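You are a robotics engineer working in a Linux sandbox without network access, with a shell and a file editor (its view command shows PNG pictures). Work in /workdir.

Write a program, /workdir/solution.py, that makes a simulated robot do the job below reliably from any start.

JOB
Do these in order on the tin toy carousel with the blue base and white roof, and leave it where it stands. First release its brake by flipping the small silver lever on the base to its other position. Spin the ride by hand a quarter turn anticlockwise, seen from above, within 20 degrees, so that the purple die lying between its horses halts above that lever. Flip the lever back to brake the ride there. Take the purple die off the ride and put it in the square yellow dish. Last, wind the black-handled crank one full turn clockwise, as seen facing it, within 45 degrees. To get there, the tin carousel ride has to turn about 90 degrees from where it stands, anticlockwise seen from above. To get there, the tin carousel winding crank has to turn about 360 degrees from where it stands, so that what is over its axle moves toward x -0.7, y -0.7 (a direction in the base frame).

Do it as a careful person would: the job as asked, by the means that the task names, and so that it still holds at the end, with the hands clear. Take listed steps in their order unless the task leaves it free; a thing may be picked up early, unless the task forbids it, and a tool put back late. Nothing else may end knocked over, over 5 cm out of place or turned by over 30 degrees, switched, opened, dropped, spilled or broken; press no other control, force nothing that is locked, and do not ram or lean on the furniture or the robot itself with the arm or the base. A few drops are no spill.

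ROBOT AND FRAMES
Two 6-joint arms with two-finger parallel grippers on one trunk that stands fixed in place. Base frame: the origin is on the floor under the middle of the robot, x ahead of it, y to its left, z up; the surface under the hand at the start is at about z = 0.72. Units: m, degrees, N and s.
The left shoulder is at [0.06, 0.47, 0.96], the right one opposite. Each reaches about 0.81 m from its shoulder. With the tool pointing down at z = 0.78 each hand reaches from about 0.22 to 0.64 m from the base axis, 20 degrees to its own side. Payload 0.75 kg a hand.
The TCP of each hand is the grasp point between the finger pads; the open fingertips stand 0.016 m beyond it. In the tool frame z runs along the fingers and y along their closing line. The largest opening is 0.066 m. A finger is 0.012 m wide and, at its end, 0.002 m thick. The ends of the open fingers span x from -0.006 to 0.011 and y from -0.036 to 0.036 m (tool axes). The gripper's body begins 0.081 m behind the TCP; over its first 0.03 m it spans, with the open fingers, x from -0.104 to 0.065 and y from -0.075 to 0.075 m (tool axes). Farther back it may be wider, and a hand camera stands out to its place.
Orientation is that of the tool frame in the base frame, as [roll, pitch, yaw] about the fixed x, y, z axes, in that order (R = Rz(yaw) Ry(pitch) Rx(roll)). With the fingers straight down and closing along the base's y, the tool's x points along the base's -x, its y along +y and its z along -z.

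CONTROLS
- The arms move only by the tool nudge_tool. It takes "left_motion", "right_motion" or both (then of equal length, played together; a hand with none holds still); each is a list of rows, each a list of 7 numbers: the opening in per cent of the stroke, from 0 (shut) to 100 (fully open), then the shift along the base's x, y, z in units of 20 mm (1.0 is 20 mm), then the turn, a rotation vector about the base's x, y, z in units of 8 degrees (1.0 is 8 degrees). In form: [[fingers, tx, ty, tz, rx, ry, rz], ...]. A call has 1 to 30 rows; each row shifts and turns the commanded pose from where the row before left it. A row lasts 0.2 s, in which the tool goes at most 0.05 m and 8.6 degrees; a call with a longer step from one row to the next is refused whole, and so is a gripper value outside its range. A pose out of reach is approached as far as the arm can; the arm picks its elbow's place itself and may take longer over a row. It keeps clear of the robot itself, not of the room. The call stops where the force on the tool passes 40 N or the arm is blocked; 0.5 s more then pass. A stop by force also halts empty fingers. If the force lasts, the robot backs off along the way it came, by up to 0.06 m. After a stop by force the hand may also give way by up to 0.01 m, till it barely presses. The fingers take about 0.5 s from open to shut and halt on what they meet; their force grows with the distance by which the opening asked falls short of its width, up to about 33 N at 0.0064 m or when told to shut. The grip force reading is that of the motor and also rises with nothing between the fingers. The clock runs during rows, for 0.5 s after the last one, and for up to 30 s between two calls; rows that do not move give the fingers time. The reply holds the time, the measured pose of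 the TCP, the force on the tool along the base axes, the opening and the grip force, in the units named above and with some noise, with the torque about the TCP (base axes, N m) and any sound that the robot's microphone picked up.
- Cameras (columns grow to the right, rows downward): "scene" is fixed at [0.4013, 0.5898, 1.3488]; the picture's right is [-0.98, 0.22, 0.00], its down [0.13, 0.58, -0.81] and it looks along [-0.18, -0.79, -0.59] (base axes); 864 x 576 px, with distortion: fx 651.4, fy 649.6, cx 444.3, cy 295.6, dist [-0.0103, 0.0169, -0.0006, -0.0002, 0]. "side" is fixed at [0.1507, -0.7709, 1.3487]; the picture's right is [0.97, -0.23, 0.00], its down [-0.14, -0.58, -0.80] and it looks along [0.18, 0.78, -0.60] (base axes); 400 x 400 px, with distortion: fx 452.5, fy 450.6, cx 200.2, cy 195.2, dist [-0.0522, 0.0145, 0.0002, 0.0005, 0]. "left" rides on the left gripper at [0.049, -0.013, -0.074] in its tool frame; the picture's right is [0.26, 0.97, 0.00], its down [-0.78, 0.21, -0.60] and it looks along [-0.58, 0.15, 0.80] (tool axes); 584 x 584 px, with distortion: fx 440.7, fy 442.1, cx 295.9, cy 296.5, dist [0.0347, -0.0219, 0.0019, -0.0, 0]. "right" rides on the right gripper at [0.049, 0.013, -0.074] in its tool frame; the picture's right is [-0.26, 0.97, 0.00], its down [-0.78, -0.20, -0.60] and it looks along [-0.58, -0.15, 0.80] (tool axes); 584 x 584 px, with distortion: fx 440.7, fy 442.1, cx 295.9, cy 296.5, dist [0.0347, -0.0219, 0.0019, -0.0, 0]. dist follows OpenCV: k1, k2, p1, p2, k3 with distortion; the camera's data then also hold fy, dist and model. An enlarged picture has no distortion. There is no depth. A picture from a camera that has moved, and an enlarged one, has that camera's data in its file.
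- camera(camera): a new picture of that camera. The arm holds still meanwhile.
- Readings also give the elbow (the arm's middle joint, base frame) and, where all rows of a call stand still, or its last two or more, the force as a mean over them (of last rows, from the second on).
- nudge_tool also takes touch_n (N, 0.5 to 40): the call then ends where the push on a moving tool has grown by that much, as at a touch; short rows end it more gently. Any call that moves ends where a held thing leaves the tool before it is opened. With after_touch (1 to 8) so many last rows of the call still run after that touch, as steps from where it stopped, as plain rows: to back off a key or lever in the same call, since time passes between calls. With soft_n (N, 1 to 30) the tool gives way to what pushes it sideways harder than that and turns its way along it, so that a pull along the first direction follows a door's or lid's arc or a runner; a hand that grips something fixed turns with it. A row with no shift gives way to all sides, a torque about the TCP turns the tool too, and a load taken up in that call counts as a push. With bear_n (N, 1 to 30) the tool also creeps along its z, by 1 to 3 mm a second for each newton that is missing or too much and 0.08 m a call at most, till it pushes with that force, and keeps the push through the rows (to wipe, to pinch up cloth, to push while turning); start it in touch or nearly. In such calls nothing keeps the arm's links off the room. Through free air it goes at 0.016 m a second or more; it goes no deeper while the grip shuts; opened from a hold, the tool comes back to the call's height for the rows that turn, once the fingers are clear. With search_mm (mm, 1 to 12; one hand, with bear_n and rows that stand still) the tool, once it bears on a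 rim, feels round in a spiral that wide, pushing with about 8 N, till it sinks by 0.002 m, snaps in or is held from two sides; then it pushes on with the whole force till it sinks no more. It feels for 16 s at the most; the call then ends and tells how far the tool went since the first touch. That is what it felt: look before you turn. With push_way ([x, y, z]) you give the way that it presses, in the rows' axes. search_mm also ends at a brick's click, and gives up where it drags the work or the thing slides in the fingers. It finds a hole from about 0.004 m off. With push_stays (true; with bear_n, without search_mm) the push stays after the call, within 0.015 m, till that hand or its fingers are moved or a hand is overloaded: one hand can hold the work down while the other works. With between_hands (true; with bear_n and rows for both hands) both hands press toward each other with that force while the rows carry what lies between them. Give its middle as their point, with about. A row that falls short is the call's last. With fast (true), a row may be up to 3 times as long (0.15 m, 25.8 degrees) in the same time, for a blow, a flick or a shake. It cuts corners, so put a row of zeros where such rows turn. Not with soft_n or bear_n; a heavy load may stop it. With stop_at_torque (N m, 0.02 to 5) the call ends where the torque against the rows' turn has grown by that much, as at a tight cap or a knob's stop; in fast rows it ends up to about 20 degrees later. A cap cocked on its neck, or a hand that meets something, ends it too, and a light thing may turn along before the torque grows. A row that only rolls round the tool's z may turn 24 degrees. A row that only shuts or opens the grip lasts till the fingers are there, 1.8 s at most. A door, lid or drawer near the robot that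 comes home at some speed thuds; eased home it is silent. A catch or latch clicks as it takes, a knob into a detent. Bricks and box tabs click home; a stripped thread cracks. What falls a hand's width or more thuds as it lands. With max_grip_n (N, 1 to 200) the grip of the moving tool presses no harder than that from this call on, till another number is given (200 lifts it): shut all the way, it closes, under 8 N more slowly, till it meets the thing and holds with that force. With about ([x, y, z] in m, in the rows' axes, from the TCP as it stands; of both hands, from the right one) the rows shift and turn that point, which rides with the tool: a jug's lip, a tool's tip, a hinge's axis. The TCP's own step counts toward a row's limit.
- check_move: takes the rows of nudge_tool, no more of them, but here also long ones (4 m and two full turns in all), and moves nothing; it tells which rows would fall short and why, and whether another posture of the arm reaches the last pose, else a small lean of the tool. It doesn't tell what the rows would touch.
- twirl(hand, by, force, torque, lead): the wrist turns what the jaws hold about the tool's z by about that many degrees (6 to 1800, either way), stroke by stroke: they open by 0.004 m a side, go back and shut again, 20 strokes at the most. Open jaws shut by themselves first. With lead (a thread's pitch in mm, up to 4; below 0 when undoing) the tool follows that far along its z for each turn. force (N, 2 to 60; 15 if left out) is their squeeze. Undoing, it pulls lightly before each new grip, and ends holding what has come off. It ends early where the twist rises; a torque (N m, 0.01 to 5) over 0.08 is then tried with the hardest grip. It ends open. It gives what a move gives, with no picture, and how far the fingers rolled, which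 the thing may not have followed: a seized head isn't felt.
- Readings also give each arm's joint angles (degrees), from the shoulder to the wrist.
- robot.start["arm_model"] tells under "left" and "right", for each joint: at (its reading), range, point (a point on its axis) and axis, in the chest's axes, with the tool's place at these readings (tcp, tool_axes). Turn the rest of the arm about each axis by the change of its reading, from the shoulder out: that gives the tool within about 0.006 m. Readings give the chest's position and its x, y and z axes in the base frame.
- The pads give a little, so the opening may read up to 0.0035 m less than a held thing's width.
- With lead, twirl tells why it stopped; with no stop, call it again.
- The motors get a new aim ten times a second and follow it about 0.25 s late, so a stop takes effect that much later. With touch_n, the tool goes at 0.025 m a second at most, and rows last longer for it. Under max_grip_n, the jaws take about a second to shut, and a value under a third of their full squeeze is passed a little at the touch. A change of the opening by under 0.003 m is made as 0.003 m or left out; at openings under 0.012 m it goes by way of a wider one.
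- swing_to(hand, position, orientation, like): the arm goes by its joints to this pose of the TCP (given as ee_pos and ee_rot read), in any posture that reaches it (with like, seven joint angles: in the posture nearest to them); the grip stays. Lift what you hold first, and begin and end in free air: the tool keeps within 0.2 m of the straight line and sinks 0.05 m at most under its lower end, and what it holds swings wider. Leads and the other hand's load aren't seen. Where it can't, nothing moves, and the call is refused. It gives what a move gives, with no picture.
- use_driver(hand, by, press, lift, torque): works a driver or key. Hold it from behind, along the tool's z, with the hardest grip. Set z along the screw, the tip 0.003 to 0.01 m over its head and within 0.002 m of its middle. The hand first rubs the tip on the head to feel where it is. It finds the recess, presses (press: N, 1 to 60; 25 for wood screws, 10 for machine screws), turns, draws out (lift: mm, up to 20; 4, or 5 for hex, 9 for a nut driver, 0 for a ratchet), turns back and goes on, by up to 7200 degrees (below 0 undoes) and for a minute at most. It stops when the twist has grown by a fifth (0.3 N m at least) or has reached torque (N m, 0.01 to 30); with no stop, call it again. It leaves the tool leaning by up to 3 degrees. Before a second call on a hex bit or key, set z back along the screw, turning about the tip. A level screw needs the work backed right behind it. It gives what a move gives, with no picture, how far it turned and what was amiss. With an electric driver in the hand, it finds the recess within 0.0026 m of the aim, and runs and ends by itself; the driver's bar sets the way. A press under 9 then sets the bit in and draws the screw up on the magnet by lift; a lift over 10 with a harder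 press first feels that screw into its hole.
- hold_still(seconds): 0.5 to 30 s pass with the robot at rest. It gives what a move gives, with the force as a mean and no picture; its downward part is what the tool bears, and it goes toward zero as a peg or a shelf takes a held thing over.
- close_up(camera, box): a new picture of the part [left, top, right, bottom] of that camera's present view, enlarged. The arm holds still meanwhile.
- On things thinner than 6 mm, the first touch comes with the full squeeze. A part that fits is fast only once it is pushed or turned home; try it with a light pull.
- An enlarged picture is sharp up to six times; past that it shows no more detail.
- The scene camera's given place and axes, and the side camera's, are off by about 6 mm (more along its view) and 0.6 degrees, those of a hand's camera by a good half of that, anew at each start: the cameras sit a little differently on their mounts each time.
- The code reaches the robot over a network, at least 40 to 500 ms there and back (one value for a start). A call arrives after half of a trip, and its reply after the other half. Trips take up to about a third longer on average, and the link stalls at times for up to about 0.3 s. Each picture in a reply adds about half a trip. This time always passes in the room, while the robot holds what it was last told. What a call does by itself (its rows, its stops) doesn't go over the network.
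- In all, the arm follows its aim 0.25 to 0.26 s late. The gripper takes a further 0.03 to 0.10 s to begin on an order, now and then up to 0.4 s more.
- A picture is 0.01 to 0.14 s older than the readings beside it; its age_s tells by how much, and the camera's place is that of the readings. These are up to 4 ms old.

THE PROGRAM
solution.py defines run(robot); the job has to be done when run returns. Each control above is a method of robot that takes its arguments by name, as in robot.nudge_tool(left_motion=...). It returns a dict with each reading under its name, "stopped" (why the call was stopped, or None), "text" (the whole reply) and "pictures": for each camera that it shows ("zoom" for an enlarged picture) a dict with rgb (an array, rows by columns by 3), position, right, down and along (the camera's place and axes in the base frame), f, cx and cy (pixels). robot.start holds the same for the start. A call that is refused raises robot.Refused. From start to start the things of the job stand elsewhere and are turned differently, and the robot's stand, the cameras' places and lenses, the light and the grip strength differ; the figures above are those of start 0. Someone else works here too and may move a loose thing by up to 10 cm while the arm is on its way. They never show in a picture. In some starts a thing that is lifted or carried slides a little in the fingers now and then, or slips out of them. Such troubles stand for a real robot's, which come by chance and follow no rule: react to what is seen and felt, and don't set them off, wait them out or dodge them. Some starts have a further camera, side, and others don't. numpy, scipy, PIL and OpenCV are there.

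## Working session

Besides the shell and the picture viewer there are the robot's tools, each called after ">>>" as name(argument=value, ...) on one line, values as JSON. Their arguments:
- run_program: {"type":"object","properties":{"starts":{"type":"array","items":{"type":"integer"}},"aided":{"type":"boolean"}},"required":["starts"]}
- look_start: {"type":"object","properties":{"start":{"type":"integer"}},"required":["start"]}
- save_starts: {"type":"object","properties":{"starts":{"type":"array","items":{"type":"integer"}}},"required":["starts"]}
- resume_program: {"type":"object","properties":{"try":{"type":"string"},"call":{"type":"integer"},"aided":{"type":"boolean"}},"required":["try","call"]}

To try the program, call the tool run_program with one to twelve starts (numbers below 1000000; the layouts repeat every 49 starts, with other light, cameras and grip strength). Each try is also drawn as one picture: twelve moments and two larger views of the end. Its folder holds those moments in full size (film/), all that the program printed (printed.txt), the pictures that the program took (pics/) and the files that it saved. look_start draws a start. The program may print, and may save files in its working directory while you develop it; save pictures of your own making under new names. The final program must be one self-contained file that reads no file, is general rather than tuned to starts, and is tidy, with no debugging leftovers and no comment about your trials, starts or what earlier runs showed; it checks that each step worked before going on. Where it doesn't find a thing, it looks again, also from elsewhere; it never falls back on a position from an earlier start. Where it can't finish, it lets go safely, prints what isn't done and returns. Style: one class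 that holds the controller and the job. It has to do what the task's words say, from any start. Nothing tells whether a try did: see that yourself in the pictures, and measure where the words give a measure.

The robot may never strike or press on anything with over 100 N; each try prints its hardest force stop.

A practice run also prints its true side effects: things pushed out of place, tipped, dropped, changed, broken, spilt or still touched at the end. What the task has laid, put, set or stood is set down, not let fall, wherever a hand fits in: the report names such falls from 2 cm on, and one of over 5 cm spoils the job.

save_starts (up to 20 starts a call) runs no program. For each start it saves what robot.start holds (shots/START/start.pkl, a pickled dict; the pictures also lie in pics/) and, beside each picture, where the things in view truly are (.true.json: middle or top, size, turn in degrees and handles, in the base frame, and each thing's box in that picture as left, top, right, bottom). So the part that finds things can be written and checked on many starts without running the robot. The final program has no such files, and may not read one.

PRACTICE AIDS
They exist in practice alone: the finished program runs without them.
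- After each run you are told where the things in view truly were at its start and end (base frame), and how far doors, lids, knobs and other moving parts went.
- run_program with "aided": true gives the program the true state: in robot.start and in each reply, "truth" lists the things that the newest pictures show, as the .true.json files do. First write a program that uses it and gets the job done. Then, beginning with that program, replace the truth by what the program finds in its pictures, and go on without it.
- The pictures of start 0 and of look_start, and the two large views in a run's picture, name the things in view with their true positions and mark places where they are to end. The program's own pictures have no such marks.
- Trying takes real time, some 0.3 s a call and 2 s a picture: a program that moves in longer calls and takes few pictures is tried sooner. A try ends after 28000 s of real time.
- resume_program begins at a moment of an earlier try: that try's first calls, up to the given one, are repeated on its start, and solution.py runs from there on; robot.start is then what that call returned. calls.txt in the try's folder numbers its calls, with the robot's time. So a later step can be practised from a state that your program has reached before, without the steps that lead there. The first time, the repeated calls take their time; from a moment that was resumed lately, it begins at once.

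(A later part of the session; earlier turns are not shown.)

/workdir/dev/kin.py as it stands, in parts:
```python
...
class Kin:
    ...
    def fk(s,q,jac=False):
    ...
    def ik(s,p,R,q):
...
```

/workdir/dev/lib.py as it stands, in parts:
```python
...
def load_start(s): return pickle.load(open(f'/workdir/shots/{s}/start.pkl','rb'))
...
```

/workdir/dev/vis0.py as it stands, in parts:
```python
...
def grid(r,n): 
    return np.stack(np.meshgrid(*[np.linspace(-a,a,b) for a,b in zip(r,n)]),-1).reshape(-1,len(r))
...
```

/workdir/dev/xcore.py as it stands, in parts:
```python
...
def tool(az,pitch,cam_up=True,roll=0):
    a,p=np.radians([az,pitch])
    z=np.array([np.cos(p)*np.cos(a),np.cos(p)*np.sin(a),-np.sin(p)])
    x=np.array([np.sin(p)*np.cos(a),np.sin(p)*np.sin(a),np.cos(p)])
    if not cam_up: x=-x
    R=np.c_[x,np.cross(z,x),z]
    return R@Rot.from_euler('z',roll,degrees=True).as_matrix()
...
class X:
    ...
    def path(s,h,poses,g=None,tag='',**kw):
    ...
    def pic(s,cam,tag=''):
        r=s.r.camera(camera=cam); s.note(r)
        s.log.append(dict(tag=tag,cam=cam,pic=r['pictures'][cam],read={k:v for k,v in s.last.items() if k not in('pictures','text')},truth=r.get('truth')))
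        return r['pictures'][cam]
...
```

View /workdir/dev/o.png

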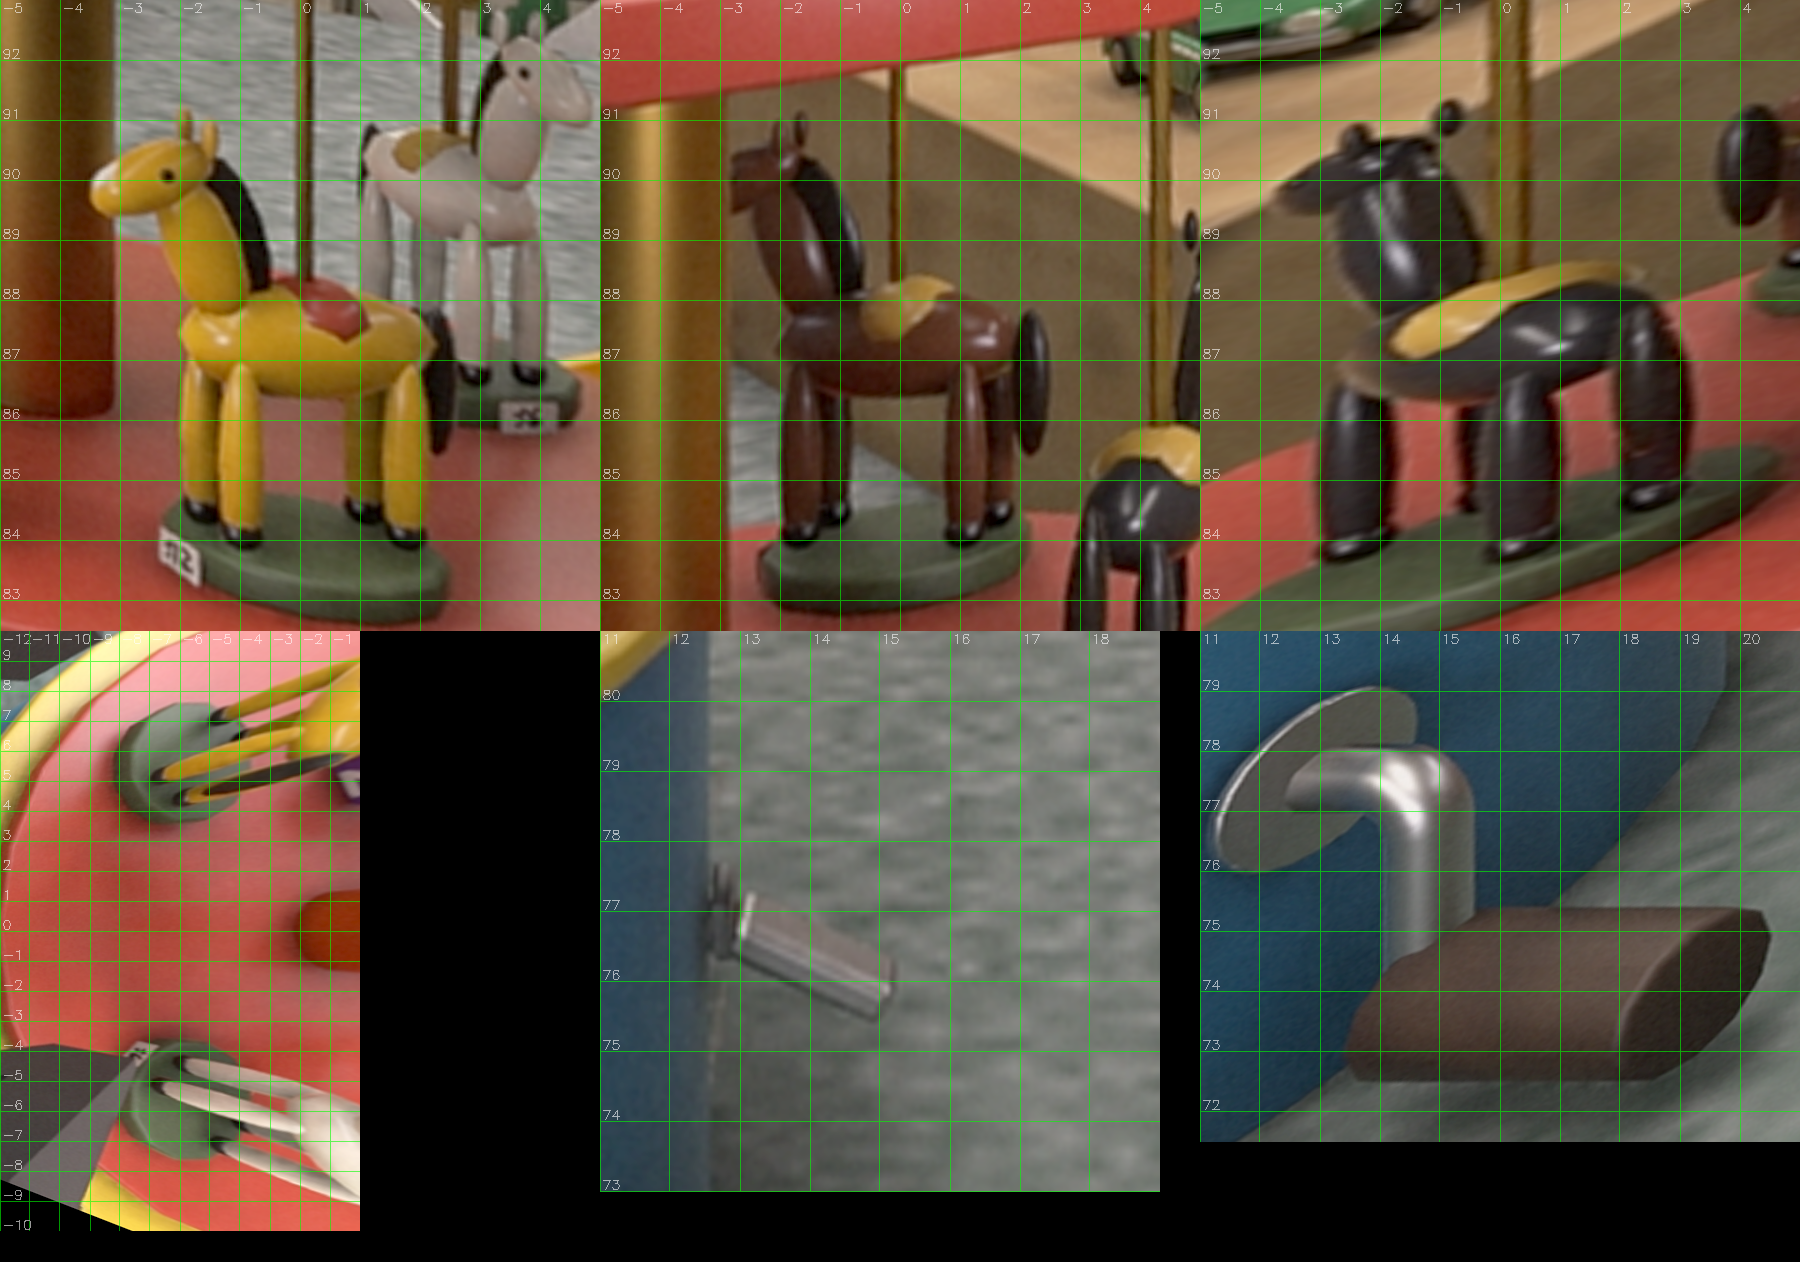

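```bash
cd /workdir/dev; cat > xj.py <<'E'
class XJ(X):
    def __init__(s,robot):
        X.__init__(s,robot)
        s.k={h:Kin(robot.start,h) for h in('left','right')}
        s.qc={h:s.q(h) for h in s.k}
        s.cmd={h:s.k[h].fk(s.qc[h]) for h in s.k}
        s.moves=[]
    def q(s,h): return np.radians(np.array(s.last[h+'_joint angles'])[[0,1,3,4,5,6]])
    def jgo(s,h,q,deg=6,tag='',still=0,g=None,**kw):
        q0=s.qc[h]; d=np.abs(q-q0)
        n=max(1,int(np.ceil(np.degrees(d[:3].sum()*1.5+d[3:].sum())/deg/1.3)))
        while True:
            P=[s.k[h].fk(q0+(q-q0)*i/n) for i in range(n+1)]
            if all(np.linalg.norm(a[0]-b[0])<0.045 and Rot.from_matrix(a[1]@b[1].T).magnitude()<0.145 for a,b in zip(P,P[1:])): break
            n+=1
        r=s.path(h,P[1:]+[P[-1]]*still,g,tag,**kw); s.qc[h]=q
        extra=[k for k in r if k not in s.r.start and 'mean' not in k and 'allow' not in k and k!='truth']
        if extra: print('EXTRA',{k:r[k] for k in extra})
        s.moves.append(dict(h=h,tag=tag,qc=q,read={k:v for k,v in r.items() if k not in('pictures','text','truth')}))
    def solve(s,h,p,R,seed):
        return s.k[h].ik(np.array(p),R,np.radians(seed))
    def save(s):
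        X.save(s); pickle.dump(s.moves,open('moves.pkl','wb'))
def run(robot):
    x=XJ(robot)
    try: exp(x)
    finally: x.save()
E
cat > e3.py <<'E'
def exp(x):
    c=np.array(x.tr['tin carousel ride']['centre'])*[1,1,0]
    park=np.radians([10,-25,105,0,100,10])
    for h,o,sg in (('right','left',1),('left','right',-1)):
        x.jgo(o,park)
        def view(tag,r,z,pitch,az,up,pic=True):
            a=np.radians(az)
            q,e=x.solve(h,c+[-r*np.cos(a),-r*np.sin(a),z],tool(az,pitch,up),[70,30,95,-60,60,-70 if up else 110])
            if e>1e-4: print(tag,'no ik'); return
            x.jgo(h,q,tag=tag,still=2)
            if pic: x.pic(h,tag)
        view('A0',0.26,1.06,65,0,False)
        view('A1',0.25,0.97,55,0,False)
        view('A2',0.22,0.90,50,20*sg,False)
        view('A3',0.22,0.88,50,0,False)
        view('A4',0.19,0.84,48,0,False)
        q=x.qc[h].copy()
        for j in range(5):
            for d in (1,-1):
                q[j]+=np.radians(d*2.5*(-1 if j in(1,2) else 1)); x.jgo(h,q.copy(),tag='j%d%+d'%(j,d),still=2); x.pic(h,'j%d%+d'%(j,d))
        view('A5',0.26,1.02,45,0,False)
        view('B0',0.26,1.04,15,0,True)
        view('B1',0.24,0.96,12,25*sg,True)
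        view('B2',0.20,0.94,22,0,True)
        view('B3',0.19,0.91,22,-15*sg,True)
        view('B4',0.24,1.05,30,0,True)
        x.jgo(h,park+[0,0,0,0,0,-2])
E
cat xcore.py kin.py xj.py e3.py > ../solution.py
```

```text
(no output)
```

>>> run_program(starts=[0,2,11], aided=true)

```text
start 0: the program ran to its end; ended at 166 s after 93 calls; force stops 0; side effects: none; picture: runs/006_start0/film.png
truly, at the start (base frame, m): tin carousel brake lever middle [0.38, 0.001, 0.763], turned to -0.0 degrees (shut 0.0, open 50.0); tin carousel ride middle [0.52, 0.0, 0.95], turned to 0.0 degrees (shut 0.0, open 360.0); game die middle [0.524, 0.049, 0.843], turned -129.0 degrees; finished badge dish middle [0.428, -0.324, 0.732], turned -7.0 degrees; tin carousel winding crank middle [0.404, 0.116, 0.744], turned to -0.0 degrees (shut 0.0, open 360.0); tin carousel middle [0.52, 0.0, 0.773], turned -135.0 degrees
truly, at the end (base frame, m): tin carousel brake lever middle [0.38, 0.001, 0.763], turned to -0.0 degrees (shut 0.0, open 50.0); tin carousel ride middle [0.52, 0.0, 0.95], turned to 0.0 degrees (shut 0.0, open 360.0); game die middle [0.524, 0.049, 0.843], turned -129.0 degrees; finished badge dish middle [0.428, -0.324, 0.732], turned -7.0 degrees; tin carousel winding crank middle [0.404, 0.116, 0.744], turned to -0.0 degrees (shut 0.0, open 360.0); toy truck middle [0.33, -0.56, 0.733], turned -140.0 degrees
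truly, parts that move: tin carousel brake lever turns from 0 (shut) to 50 (open) degrees: -0 at the start, -0 to -0 on the way, -0 at the end; tin carousel ride turns from 0 (shut) to 360 (open) degrees: 0 at the start, 0 to 0 on the way, 0 at the end; tin carousel winding crank turns from 0 (shut) to 360 (open) degrees: -0 at the start, -0 to -0 on the way, -0 at the end
p [0.3274 0.0035 0.8438] err mm [ -3.9   8.  -19.3] deg [ 2.5  0.6 -0.7] F [-1.3, 2.0, -9.3] w 0.066 0.0 q [74.0, 38.5, 0.0, 85.0, -51.4, 55.2, 103.3]  
j1-1     l t115.4 p [0.3285 0.0038 0.8439] err mm [-1.5  3.8  3.9] deg [-0.  -0.2 -0.7] F [-2.1, 3.0, 3.6] w 0.066 0.1 q [73.9, 38.5, 0.0, 85.0, -51.5, 55.2, 103.5]  
j2+1     l t116.7 p [ 0.3316 -0.0074  0.8549] err mm [-2.1  5.4  2. ] deg [ 0.3 -0.  -0.7] F [-4.1, 18.3, 2.7] w 0.066 0.0 q [73.9, 38.5, 0.0, 82.8, -51.4, 55.2, 103.5]  
j2-1     l t118.0 p [0.3291 0.0008 0.8464] err mm [-0.9  0.8  6.4] deg [-0.6 -0.3 -0.6] F [2.0, -2.1, 4.7] w 0.066 0.0 q [73.9, 38.6, 0.0, 84.3, -51.5, 55.2, 103.5]  
j3+1     l t119.3 p [0.3235 0.0033 0.8401] err mm [-1.2  1.7  4.7] deg [-0.2 -0.5 -0.8] F [0.6, -1.2, 4.5] w 0.066 0.1 q [74.0, 38.7, 0.0, 84.6, -49.3, 55.2, 103.6]  
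j3-1     l t120.6 p [0.3278 0.0017 0.8438] err mm [-2.2  1.7  3.8] deg [-0.4 -0.1 -0.6] F [0.1, -1.6, 4.3] w 0.066 0.0 q [74.0, 38.7, 0.0, 84.6, -51.4, 55.1, 103.6]  
j4+1     l t122.0 p [0.3298 0.0084 0.8456] err mm [-1.6 -0.1  4.1] deg [-0.8 -0.3 -1. ] F [0.4, -1.0, 4.6] w 0.066 0.0 q [74.0, 38.7, 0.0, 84.6, -51.8, 57.1, 104.0]  
j4-1     l t123.3 p [0.3284 0.0027 0.8445] err mm [-1.6  2.7  4.5] deg [-0.1 -0.4 -0.5] F [-0.9, 1.6, 4.1] w 0.066 0.0 q [74.0, 38.7, 0.0, 84.6, -51.7, 55.4, 103.8]  
A5       l t126.8 p [0.2605 0.0004 1.0012] err mm [  0.5   0.4 -18.8] deg [ 2.5  0.  -0.5] F [0.6, 0.6, -9.5] w 0.066 0.1 q [82.9, 25.9, 0.0, 75.9, -46.0, 78.1, 91.2]  
B0       l t134.4 p [0.2593 0.0007 1.0436] err mm [-0.7  0.7  3.6] deg [0.6 1.1 1.1] F [1.0, 3.0, 3.4] w 0.066 0.0 q [89.1, 27.4, 0.0, 82.2, -74.8, 85.1, -71.7]  
B1       l t141.1 p [0.3017 0.1038 0.9551] err mm [-0.8  2.4 -4.9] deg [2.4 1.1 1.2] F [1.1, -13.8, -8.9] w 0.066 0.1 q [77.6, 11.0, 0.0, 132.0, -111.5, 57.7, -37.0]  
B2       l t147.2 p [0.3187 0.0034 0.9411] err mm [-1.3  3.4  1.1] deg [1.1 1.2 0.8] F [-1.5, 16.5, 2.8] w 0.066 0.1 q [80.9, 34.5, 0.0, 86.3, -73.3, 72.0, -64.6]  
B3       l t151.8 p [ 0.3348 -0.0483  0.9089] err mm [-1.7  0.9 -1.1] deg [1.2 0.9 0.5] F [-4.9, 31.5, 3.1] w 0.066 0.1 q [80.3, 59.1, 0.0, 45.9, -66.6, 90.0, -75.3]  
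B4       l t156.3 p [ 0.2803 -0.0016  1.0338] err mm [  0.3  -1.6 -16.2] deg [3.1 1.  1.4] F [1.7, -23.0, 0.8] w 0.066 0.0 q [84.2, 27.3, 0.0, 74.8, -60.0, 81.6, -84.6]  
         l t166.2 p [0.2831 0.4311 1.1146] err mm [ 3.9 -0.2  5.2] deg [ 0.5  2.1 -0.2] F [12.3, -3.3, 6.9] w 0.066 0.0 q [9.9, -22.7, 0.0, 102.3, -0.1, 102.6, -104.8]

start 2: the program ran to its end; ended at 180 s after 94 calls; force stops 0; side effects: none; picture: runs/006_start2/film.png
truly, at the start (base frame, m): tin carousel brake lever middle [0.38, 0.001, 0.763], turned to -0.0 degrees (shut 0.0, open 50.0); tin carousel ride middle [0.52, 0.0, 0.95], turned to -0.0 degrees (shut 0.0, open 360.0); game die middle [0.52, 0.038, 0.843], turned 101.0 degrees; finished badge dish middle [0.439, -0.361, 0.732], turned -110.0 degrees; tin carousel winding crank middle [0.404, 0.116, 0.744], turned to 0.0 degrees (shut 0.0, open 360.0); tin carousel middle [0.52, 0.0, 0.773], turned -135.0 degrees
truly, at the end (base frame, m): tin carousel brake lever middle [0.38, 0.001, 0.763], turned to -0.0 degrees (shut 0.0, open 50.0); tin carousel ride middle [0.52, 0.0, 0.95], turned to -0.0 degrees (shut 0.0, open 360.0); game die middle [0.52, 0.038, 0.843], turned 101.0 degrees; finished badge dish middle [0.439, -0.361, 0.732], turned -110.0 degrees; tin carousel winding crank middle [0.404, 0.116, 0.744], turned to 0.0 degrees (shut 0.0, open 360.0); toy truck middle [0.33, -0.56, 0.733], turned -140.0 degrees; toy robot middle [0.36, -0.72, 0.786], turned -90.0 degrees
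truly, parts that move: tin carousel brake lever turns from 0 (shut) to 50 (open) degrees: -0 at the start, -0 to -0 on the way, -0 at the end; tin carousel ride turns from 0 (shut) to 360 (open) degrees: -0 at the start, -0 to -0 on the way, -0 at the end; tin carousel winding crank turns from 0 (shut) to 360 (open) degrees: 0 at the start, 0 to 0 on the way, 0 at the end
t124.1 p [0.3269 0.0054 0.8449] err mm [ -4.4   9.9 -18.2] deg [ 2.1  0.5 -1.1] F [0.5, -2.9, -7.1] w 0.066 0.1 q [74.0, 37.9, 0.0, 86.0, -51.9, 54.6, 103.9]  
j1-1     l t125.7 p [0.3269 0.0057 0.8415] err mm [-3.1  5.7  1.5] deg [-0.1 -0.3 -0.9] F [-2.8, 10.7, 2.0] w 0.066 0.1 q [74.0, 38.4, 0.0, 86.0, -52.2, 54.6, 104.4]  
j2+1     l t127.3 p [ 0.3305 -0.0086  0.8525] err mm [-3.2  4.2 -0.4] deg [ 0. -0. -1.] F [-4.6, 15.9, 2.5] w 0.066 0.0 q [74.0, 38.7, 0.0, 83.0, -51.7, 54.6, 103.9]  
j2-1     l t128.9 p [0.3283 0.0002 0.8441] err mm [-1.7  0.2  4.1] deg [-0.7 -0.4 -1.1] F [0.4, -1.8, 3.5] w 0.066 0.0 q [74.0, 38.7, 0.0, 84.7, -51.9, 54.6, 104.0]  
j3+1     l t130.5 p [0.323  0.0036 0.8381] err mm [-1.7  2.   2.7] deg [-0.3 -0.3 -0.7] F [0.8, -3.3, 2.8] w 0.066 0.1 q [74.0, 38.9, 0.0, 84.7, -49.3, 55.0, 103.9]  
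j3-1     l t132.1 p [0.3281 0.003  0.8415] err mm [-1.9  3.   1.5] deg [-0.2  0.1 -0.6] F [-0.3, -0.6, 3.4] w 0.066 0.1 q [73.8, 38.9, 0.0, 84.7, -51.2, 55.0, 103.5]  
j4+1     l t133.8 p [0.3305 0.0103 0.8432] err mm [-0.9  1.8  1.7] deg [-0.5 -0.1 -0.8] F [2.0, -2.5, 1.3] w 0.066 0.1 q [73.8, 38.9, 0.0, 84.8, -51.7, 57.0, 103.9]  
j4-1     l t135.4 p [0.3296 0.0043 0.8421] err mm [-0.4  4.3  2.1] deg [ 0.1 -0.3 -0.5] F [0.0, -0.9, 2.6] w 0.066 0.1 q [73.8, 38.9, 0.0, 84.8, -51.7, 55.3, 103.7]  
A5       l t139.2 p [0.2594 0.0017 1.0042] err mm [ -0.6   1.7 -15.8] deg [ 2.1  0.  -0.8] F [0.8, -0.8, -7.9] w 0.066 0.0 q [83.0, 25.2, 0.0, 76.5, -46.0, 77.8, 91.3]  
B0       l t147.1 p [0.2595 0.0023 1.0435] err mm [-0.5  2.3  3.5] deg [0.7 1.5 1.3] F [1.8, 4.8, 2.4] w 0.066 0.0 q [89.0, 27.2, 0.0, 82.2, -74.3, 85.1, -72.0]  
B1       l t154.1 p [0.3003 0.1033 0.9572] err mm [-2.2  1.9 -2.8] deg [2.4 1.  1.4] F [1.2, -11.3, -8.3] w 0.066 0.0 q [77.9, 10.8, 0.0, 131.9, -110.8, 57.9, -37.6]  
B2       l t160.5 p [0.3201 0.0037 0.942 ] err mm [0.1 3.7 2. ] deg [1.5 1.1 1.1] F [-1.6, 12.2, 2.2] w 0.066 0.0 q [80.8, 34.7, 0.0, 86.0, -73.3, 72.4, -65.1]  
B3       l t165.3 p [ 0.3335 -0.0481  0.9103] err mm [-3.   1.1  0.3] deg [1.1 0.9 0.6] F [-3.7, 25.9, 1.6] w 0.066 0.0 q [80.4, 58.9, 0.0, 45.9, -66.5, 90.3, -75.3]  
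B4       l t170.1 p [0.2795 0.0002 1.0372] err mm [ -0.5   0.2 -12.8] deg [3.  1.2 1.3] F [2.6, -20.9, 0.8] w 0.066 0.2 q [84.2, 26.7, 0.0, 75.0, -59.8, 81.8, -84.9]  
         l t180.4 p [0.2833 0.4305 1.1148] err mm [ 4.  -0.6  5.4] deg [ 0.4  2.1 -0.3] F [10.5, -2.8, 5.1] w 0.066 0.0 q [9.9, -22.7, 0.0, 102.2, 0.0, 102.7, -104.9]

start 11: the program ran to its end; ended at 166 s after 95 calls; force stops 0; side effects: none; picture: runs/006_start11/film.png
truly, at the start (base frame, m): tin carousel brake lever middle [0.43, 0.001, 0.763], turned to -0.0 degrees (shut 0.0, open 50.0); tin carousel ride middle [0.57, 0.0, 0.95], turned to 0.0 degrees (shut 0.0, open 360.0); game die middle [0.586, 0.083, 0.843], turned 11.0 degrees; finished badge dish middle [0.532, -0.365, 0.732], turned -87.0 degrees; tin carousel winding crank middle [0.454, 0.116, 0.744], turned to -0.0 degrees (shut 0.0, open 360.0); tin carousel middle [0.57, 0.0, 0.773], turned -135.0 degrees
truly, at the end (base frame, m): tin carousel brake lever middle [0.43, 0.001, 0.763], turned to -0.0 degrees (shut 0.0, open 50.0); tin carousel ride middle [0.57, 0.0, 0.95], turned to 0.0 degrees (shut 0.0, open 360.0); game die middle [0.586, 0.083, 0.843], turned 11.0 degrees; finished badge dish middle [0.532, -0.365, 0.732], turned -87.0 degrees; tin carousel winding crank middle [0.454, 0.116, 0.744], turned to -0.0 degrees (shut 0.0, open 360.0); toy truck middle [0.38, -0.56, 0.733], turned -140.0 degrees
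truly, parts that move: tin carousel brake lever turns from 0 (shut) to 50 (open) degrees: -0 at the start, -0 to -0 on the way, -0 at the end; tin carousel ride turns from 0 (shut) to 360 (open) degrees: 0 at the start, 0 to 0 on the way, 0 at the end; tin carousel winding crank turns from 0 (shut) to 360 (open) degrees: -0 at the start, -0 to -0 on the way, -0 at the end
13.5 p [0.3767 0.0031 0.8441] err mm [ -5.    7.5 -20.2] deg [ 2.3  0.7 -0.8] F [0.0, -4.2, -6.7] w 0.066 0.0 q [68.6, 41.2, 0.0, 79.8, -50.9, 53.1, 97.5]  
j1-1     l t114.8 p [0.3771 0.0028 0.8436] err mm [-2.9  2.8  3.6] deg [-0.2 -0.4 -0.7] F [-1.7, 3.3, 4.0] w 0.066 0.1 q [68.6, 41.3, 0.0, 79.8, -51.2, 53.1, 98.0]  
j2+1     l t116.0 p [ 0.3809 -0.007   0.8529] err mm [-3.8  4.9 -0.8] deg [ 0.3 -0.1 -0.6] F [-6.7, 18.3, 3.4] w 0.066 0.0 q [68.6, 41.6, 0.0, 77.6, -51.2, 53.1, 98.0]  
j2-1     l t117.3 p [0.3782 0.0002 0.844 ] err mm [-1.8  0.2  4. ] deg [-0.6 -0.5 -0.5] F [2.9, -5.3, 3.0] w 0.066 0.1 q [68.6, 41.6, 0.0, 79.2, -51.2, 53.1, 98.1]  
j3+1     l t118.6 p [0.3737 0.0014 0.8397] err mm [-1.   0.6  4.3] deg [-0.5 -0.7 -0.7] F [0.4, 0.9, 2.8] w 0.066 0.1 q [68.6, 41.6, 0.0, 79.2, -48.9, 53.1, 98.1]  
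j3-1     l t119.8 p [0.3775 0.0007 0.8432] err mm [-2.5  0.7  3.2] deg [-0.4 -0.4 -0.6] F [1.7, -5.3, 3.3] w 0.066 0.3 q [68.6, 41.6, 0.0, 79.2, -51.0, 53.1, 97.8]  
j4+1     l t121.1 p [0.3782 0.0095 0.8425] err mm [-2.5  0.9  1.6] deg [-0.4 -0.3 -0.8] F [2.0, -2.7, 2.3] w 0.066 0.1 q [68.6, 41.6, 0.0, 79.5, -51.2, 55.2, 98.0]  
j4-1     l t122.3 p [0.3774 0.0034 0.8418] err mm [-2.6  3.4  1.8] deg [ 0.1 -0.3 -0.5] F [-2.2, 5.2, 4.0] w 0.066 0.1 q [68.6, 41.6, 0.0, 79.5, -51.1, 53.5, 97.9]  
A5       l t125.6 p [0.3102 0.0001 1.0015] err mm [  0.2   0.1 -18.5] deg [ 2.1  0.2 -0.6] F [0.4, 2.7, -8.6] w 0.066 0.1 q [77.0, 27.5, 0.0, 73.1, -45.7, 74.4, 86.4]  
B0       l t133.0 p [ 0.3102 -0.0005  1.0447] err mm [ 0.2 -0.5  4.7] deg [0.4 1.4 1.1] F [2.4, -1.6, 5.3] w 0.066 0.1 q [83.0, 28.1, 0.0, 80.6, -76.2, 79.4, -73.9]  
B1       l t140.5 p [0.351  0.1008 0.9543] err mm [-1.5 -0.6 -5.7] deg [2.2 1.2 1.3] F [3.3, -12.6, -8.2] w 0.066 0.1 q [68.9, 13.4, 0.0, 128.3, -119.0, 52.4, -35.6]  
B2       l t146.9 p [0.3692 0.003  0.9401] err mm [-0.8  3.   0.1] deg [1.3 1.4 0.9] F [-2.9, 18.1, 2.0] w 0.066 0.1 q [75.1, 36.5, 0.0, 82.7, -74.8, 67.7, -68.1]  
B3       l t151.8 p [ 0.3867 -0.0467  0.9094] err mm [ 0.2  2.5 -0.6] deg [0.9 1.3 0.7] F [-7.2, 32.9, 1.8] w 0.066 0.0 q [75.2, 62.4, 0.0, 39.0, -67.2, 86.9, -80.4]  
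B4       l t156.4 p [ 0.3313 -0.0028  1.0357] err mm [  1.3  -2.8 -14.3] deg [2.8 1.5 1.6] F [4.5, -23.2, 1.4] w 0.066 0.0 q [78.2, 29.0, 0.0, 71.3, -59.9, 77.4, -88.8]  
         l t166.2 p [0.2828 0.4297 1.1159] err mm [ 3.6 -1.6  6.5] deg [ 0.2  2.  -0.1] F [11.0, -3.0, 6.9] w 0.066 0.1 q [10.0, -22.8, 0.0, 102.1, 0.2, 102.7, -104.6]
```

```bash
cd /workdir/dev; cat > t10.py <<'E'
from lib import *
from kin import Kin
import matplotlib; matplotlib.use('Agg'); import matplotlib.pyplot as plt
np.set_printoptions(precision=2,suppress=True,linewidth=160)
fig,ax=plt.subplots(2,6,figsize=(19,7))
for s in (0,2,11):
    M=pickle.load(open(f'/workdir/runs/006_start{s}/moves.pkl','rb')); st=load_start(s)
    for h in ('right','left'):
        k=Kin(st,h); E=[];T=[];Dq=[]; prev=k.at
        for m in M:
            if m['h']!=h: continue
            q=np.radians(np.array(m['read'][h+'_joint angles'])[k.idx]); J=k.fk(q,True)[2]
            W=np.r_[m['read'].get(h+'_mean force',m['read'][h+'_force']),m['read'][h+'_ft_torque']]
            E.append(np.degrees(q-m['qc'])); T.append(J.T@W); Dq.append(np.degrees(q-prev)); prev=q
            if s==0 and h=='right': print('%-5s'%m['tag'],E[-1],T[-1],Dq[-1].round(0))
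        E,T,Dq=map(np.array,(E,T,Dq))
        for j in range(6): ax[0,j].plot(E[:,j],T[:,j],'.'); ax[1,j].plot(np.clip(Dq[:,j],-8,8),E[:,j],'.')
for a in ax.flat: a.grid()
plt.tight_layout(); plt.savefig('o.png',dpi=90)
E
python3 t10.py; grep -h EXTRA ../runs/006*/printed.txt | head
```

```text
Traceback (most recent call last):
  File "/workdir/dev/t10.py", line 3, in <module>
    import matplotlib; matplotlib.use('Agg'); import matplotlib.pyplot as plt
    ^^^^^^^^^^^^^^^^^
ModuleNotFoundError: No module named 'matplotlib'
```

View /workdir/dev/o.png

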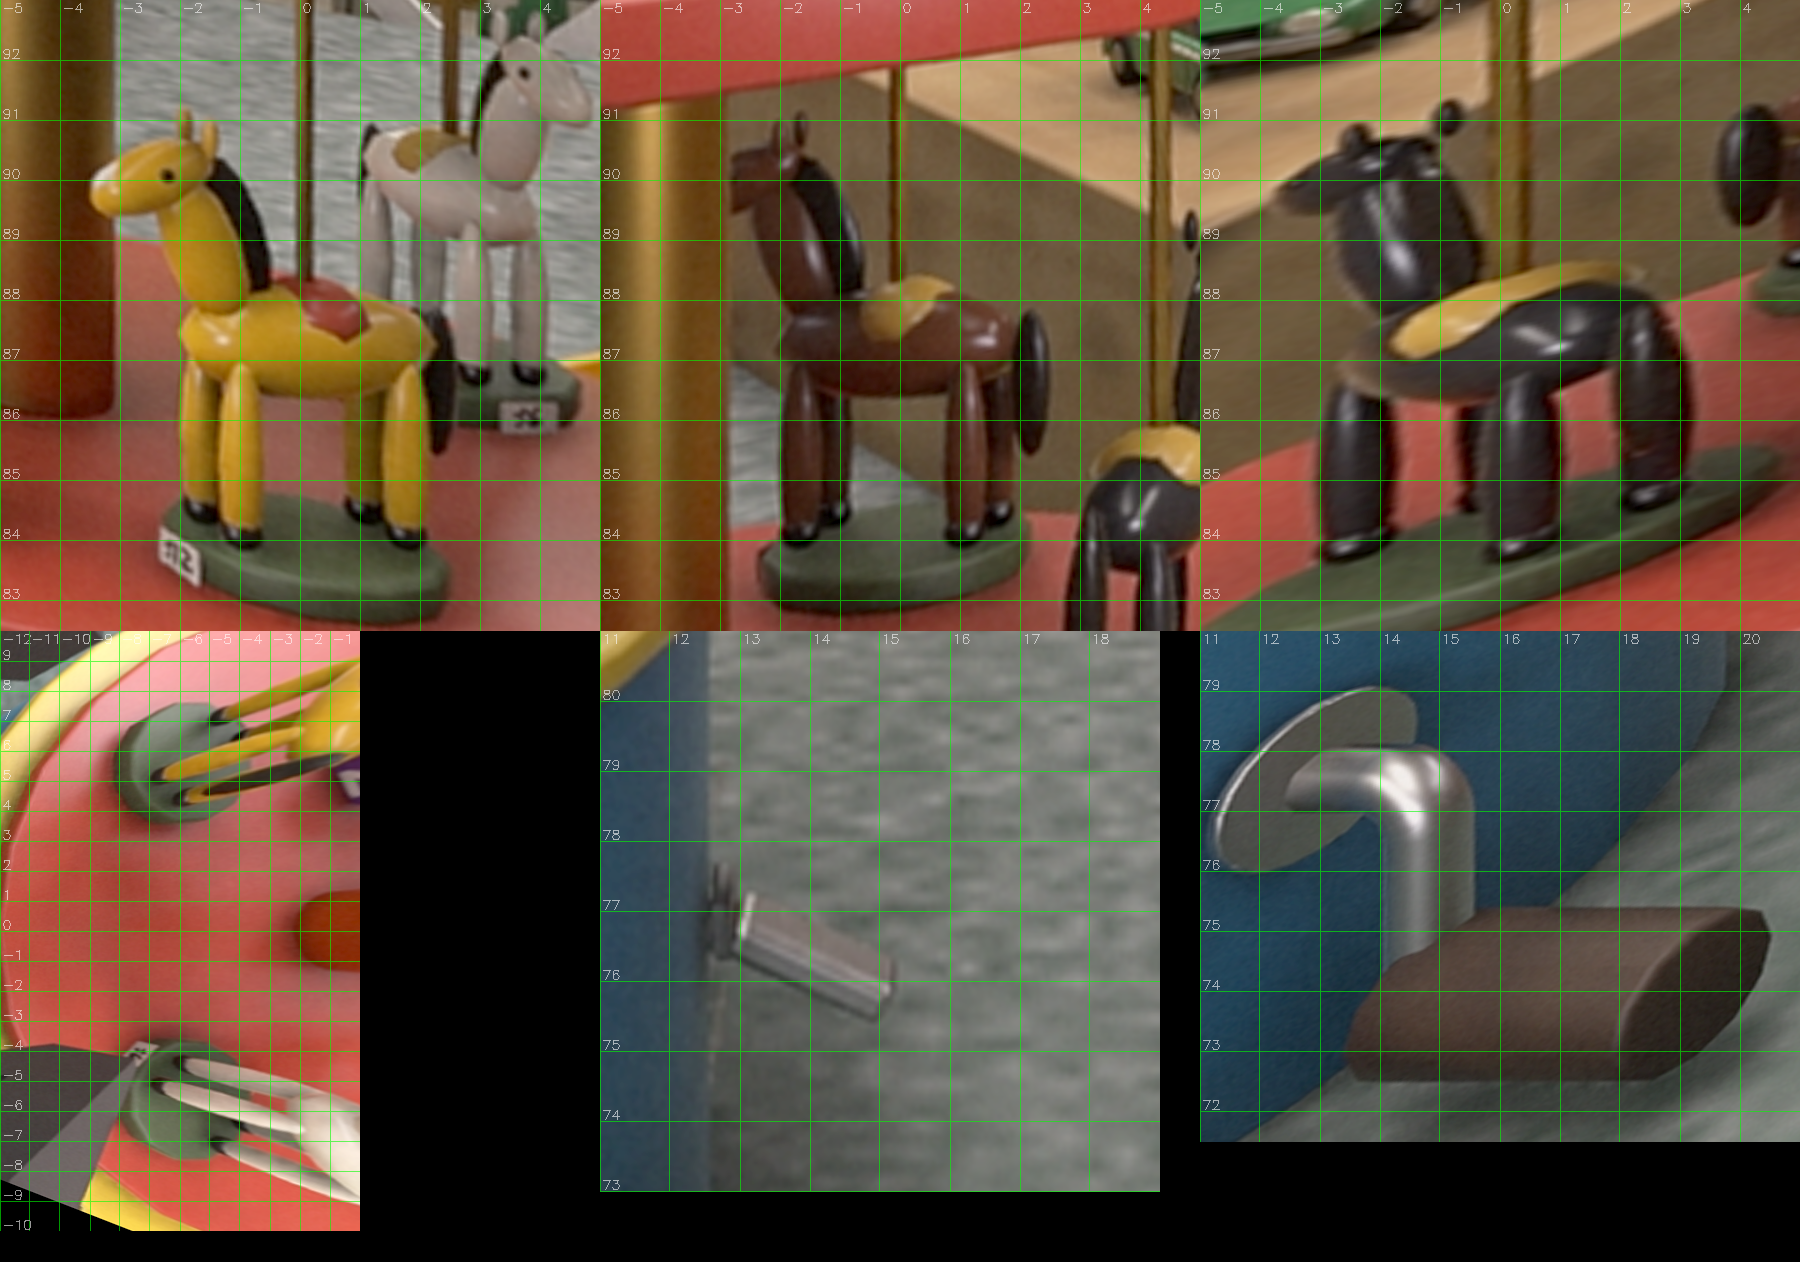

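```bash
cd /workdir/dev; grep -v -e matplotlib -e 'plt' -e 'ax\[' -e 'ax.flat' t10.py > t10b.py; cat >> t10b.py <<'E'
        up=[E[Dq[:,j]>0.5,j] for j in range(6)]; dn=[E[Dq[:,j]<-0.5,j] for j in range(6)]
        print(s,h,'up',np.array([np.median(u) for u in up]),'dn',np.array([np.median(u) for u in dn]),'kp',np.array([np.polyfit(np.radians(E[:,j]),T[:,j],1)[0] for j in range(6)]))
E
python3 t10b.py
```

```text
A0    [ 0.12 -0.26  0.49 -0.21  0.12 -0.62] [-1.9   1.9   5.48  0.47  4.38 -0.05] [ 25.  14. -18. -24.  -2.  23.]
A1    [ 0.08 -0.37 -0.11 -0.29  0.07 -0.6 ] [ 0.29 -2.68 -2.44 -0.63 -0.39 -0.02] [  2.   0.  20. -12. -18.  14.]
A2    [ 0.11  0.85  0.67 -0.7  -0.31  0.14] [ 1.72  0.96 -3.74 -0.43 -2.08  0.07] [ -9. -10.  36. -18. -36.   1.]
A3    [-0.14 -0.84  1.6  -0.86 -0.77  0.13] [-2.24  0.5   4.39  0.64  2.81 -0.1 ] [  7.  18. -27.   8.  23.  11.]
A4    [ 0.18 -0.86  1.63 -0.6  -0.03  0.12] [-1.51 -0.21  3.51  0.83  2.92  0.06] [-2.  5. -0. -5. -4.  4.]
j0+1  [-0.12 -0.76  1.63 -0.7  -0.63  0.22] [-0.8  -0.85  0.78  0.15  0.78  0.04] [ 2.  0.  0. -0. -1.  0.]
j0-1  [ 0.38 -0.86  1.63 -0.9  -0.53  0.62] [-1.16 -0.56  1.67  0.42  1.22  0.08] [-2. -0.  0. -0.  0.  0.]
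j1+1  [ 0.38  1.44  1.33 -0.7  -0.23  0.02] [-0.25  4.27  2.94  0.91 -0.14 -0.05] [ 0. -0. -0.  0.  0. -1.]
j1-1  [ 0.28 -1.16  1.33 -0.8  -0.53  0.32] [ 0.56 -1.55 -1.21 -0.38  0.07 -0.03] [-0. -0.  0. -0. -0.  0.]
j2+1  [ 0.28 -1.06  2.03 -0.8  -0.53  0.32] [-1.67  0.44  4.01  0.95  2.73  0.04] [ 0.  0. -2.  0.  0.  0.]
j2-1  [ 0.28 -1.06  1.83 -0.9  -0.73  0.52] [ 0.86 -1.89 -2.51 -0.66 -0.7  -0.01] [ 0.  0.  2. -0. -0.  0.]
j3+1  [ 0.18 -1.06  1.83 -0.9  -0.53  0.52] [-1.26 -0.32  2.34  0.32  1.59 -0.01] [-0.  0.  0.  2.  0.  0.]
j3-1  [ 0.18 -1.06  1.83 -0.6  -0.63  0.52] [-0.74 -0.52  1.81  0.47  1.81  0.09] [ 0.  0.  0. -2. -0.  0.]
j4+1  [ 0.18 -0.96  1.83 -1.   -0.63  0.52] [-1.41 -0.46  2.49  0.45  1.78  0.01] [ 0.  0.  0. -0.  2.  0.]
j4-1  [ 0.18 -0.96  1.83 -1.   -0.33  0.52] [-1.68 -0.44  2.88  0.44  2.63 -0.01] [ 0.  0.  0.  0. -2.  0.]
A5    [ 0.13  1.24  1.61 -0.62 -0.71  0.25] [-0.24  3.41  2.28  0.85 -0.23  0.03] [  9. -13.  -9.   6.  22. -12.]
B0    [-0.14  0.19 -1.97  1.6   0.81 -2.08] [ 0.15 -2.04 -1.67 -0.81 -0.49  0.05] [   6.    2.    5.  -28.    7. -164.]
B1    [ 0.48  0.4  -0.97  3.27 -0.68 -3.59] [ 2.34  2.81 -1.47 -0.85 -1.79  0.01] [-11. -16.  50. -37. -27.  35.]
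B2    [-0.16 -0.39 -0.52  1.9   0.47 -2.46] [-3.16 -0.54  3.24  1.07  2.82 -0.03] [  3.  23. -45.  39.  14. -28.]
B3    [-0.04  0.49 -1.57  1.09  1.16 -2.02] [-4.75 -0.1   3.45  0.71  5.06  0.01] [ -1.  24. -40.   7.  18. -10.]
B4    [-0.29  2.6  -2.19  1.26  1.81 -1.92] [ 3.1   1.32 -3.33 -0.95 -3.63  0.01] [  4. -32.  29.   6.  -9.  -9.]
      [-0.2   2.   -2.3   0.3   2.1  -0.41] [ 0.2  -0.02 -3.63  0.11 -2.5   0.03] [-74. -50.  28.  60.  21. -20.]
      [-0.9  0.7 -1.3  1.   1.  -1.5] [ 0.44  0.01 -2.52  0.42 -1.05 -0.  ] [ -1.  -1.   1.   1.  -1. 114.]
0 right up [-0.13 -0.32 -1.13  0.65  0.47 -0.6 ] dn [ 0.11  1.04  1.04 -0.29 -0.03 -1.92] kp [ -5.61  47.66  56.89 -10.4  -42.69   0.21]
0 left up [-0.   -0.26 -0.99  0.3   0.68 -0.25] dn [ 0.06  1.28  0.39  0.   -0.3  -1.07] kp [ 48.61  53.88  44.71  -4.7  -25.11  -0.26]
2 right up [-0.07 -0.68 -1.04  0.63  0.56 -0.28] dn [ 0.06  1.02  1.38 -0.02 -0.41 -1.47] kp [ 31.22  57.44  55.4   -4.92 -34.02  -0.27]
2 left up [-0.06 -0.84 -1.22  0.    1.06 -0.39] dn [ 0.13  0.8   1.31 -0.14 -0.47 -1.81] kp [ 26.35  43.17  29.21  -4.07 -18.04   0.02]
11 right up [-0.09 -0.93 -1.1   0.2   0.57 -0.27] dn [ 0.12  1.07  1.92 -0.15 -0.45 -1.99] kp [123.35  42.97  56.98  -8.12 -36.95  -0.27]
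11 left up [-0.03 -0.38 -1.32  0.5   0.73 -0.02] dn [ 0.16  1.12  1.14 -0.01 -0.29 -0.5 ] kp [110.74  39.22  57.73  -7.8  -39.93  -0.02]
```

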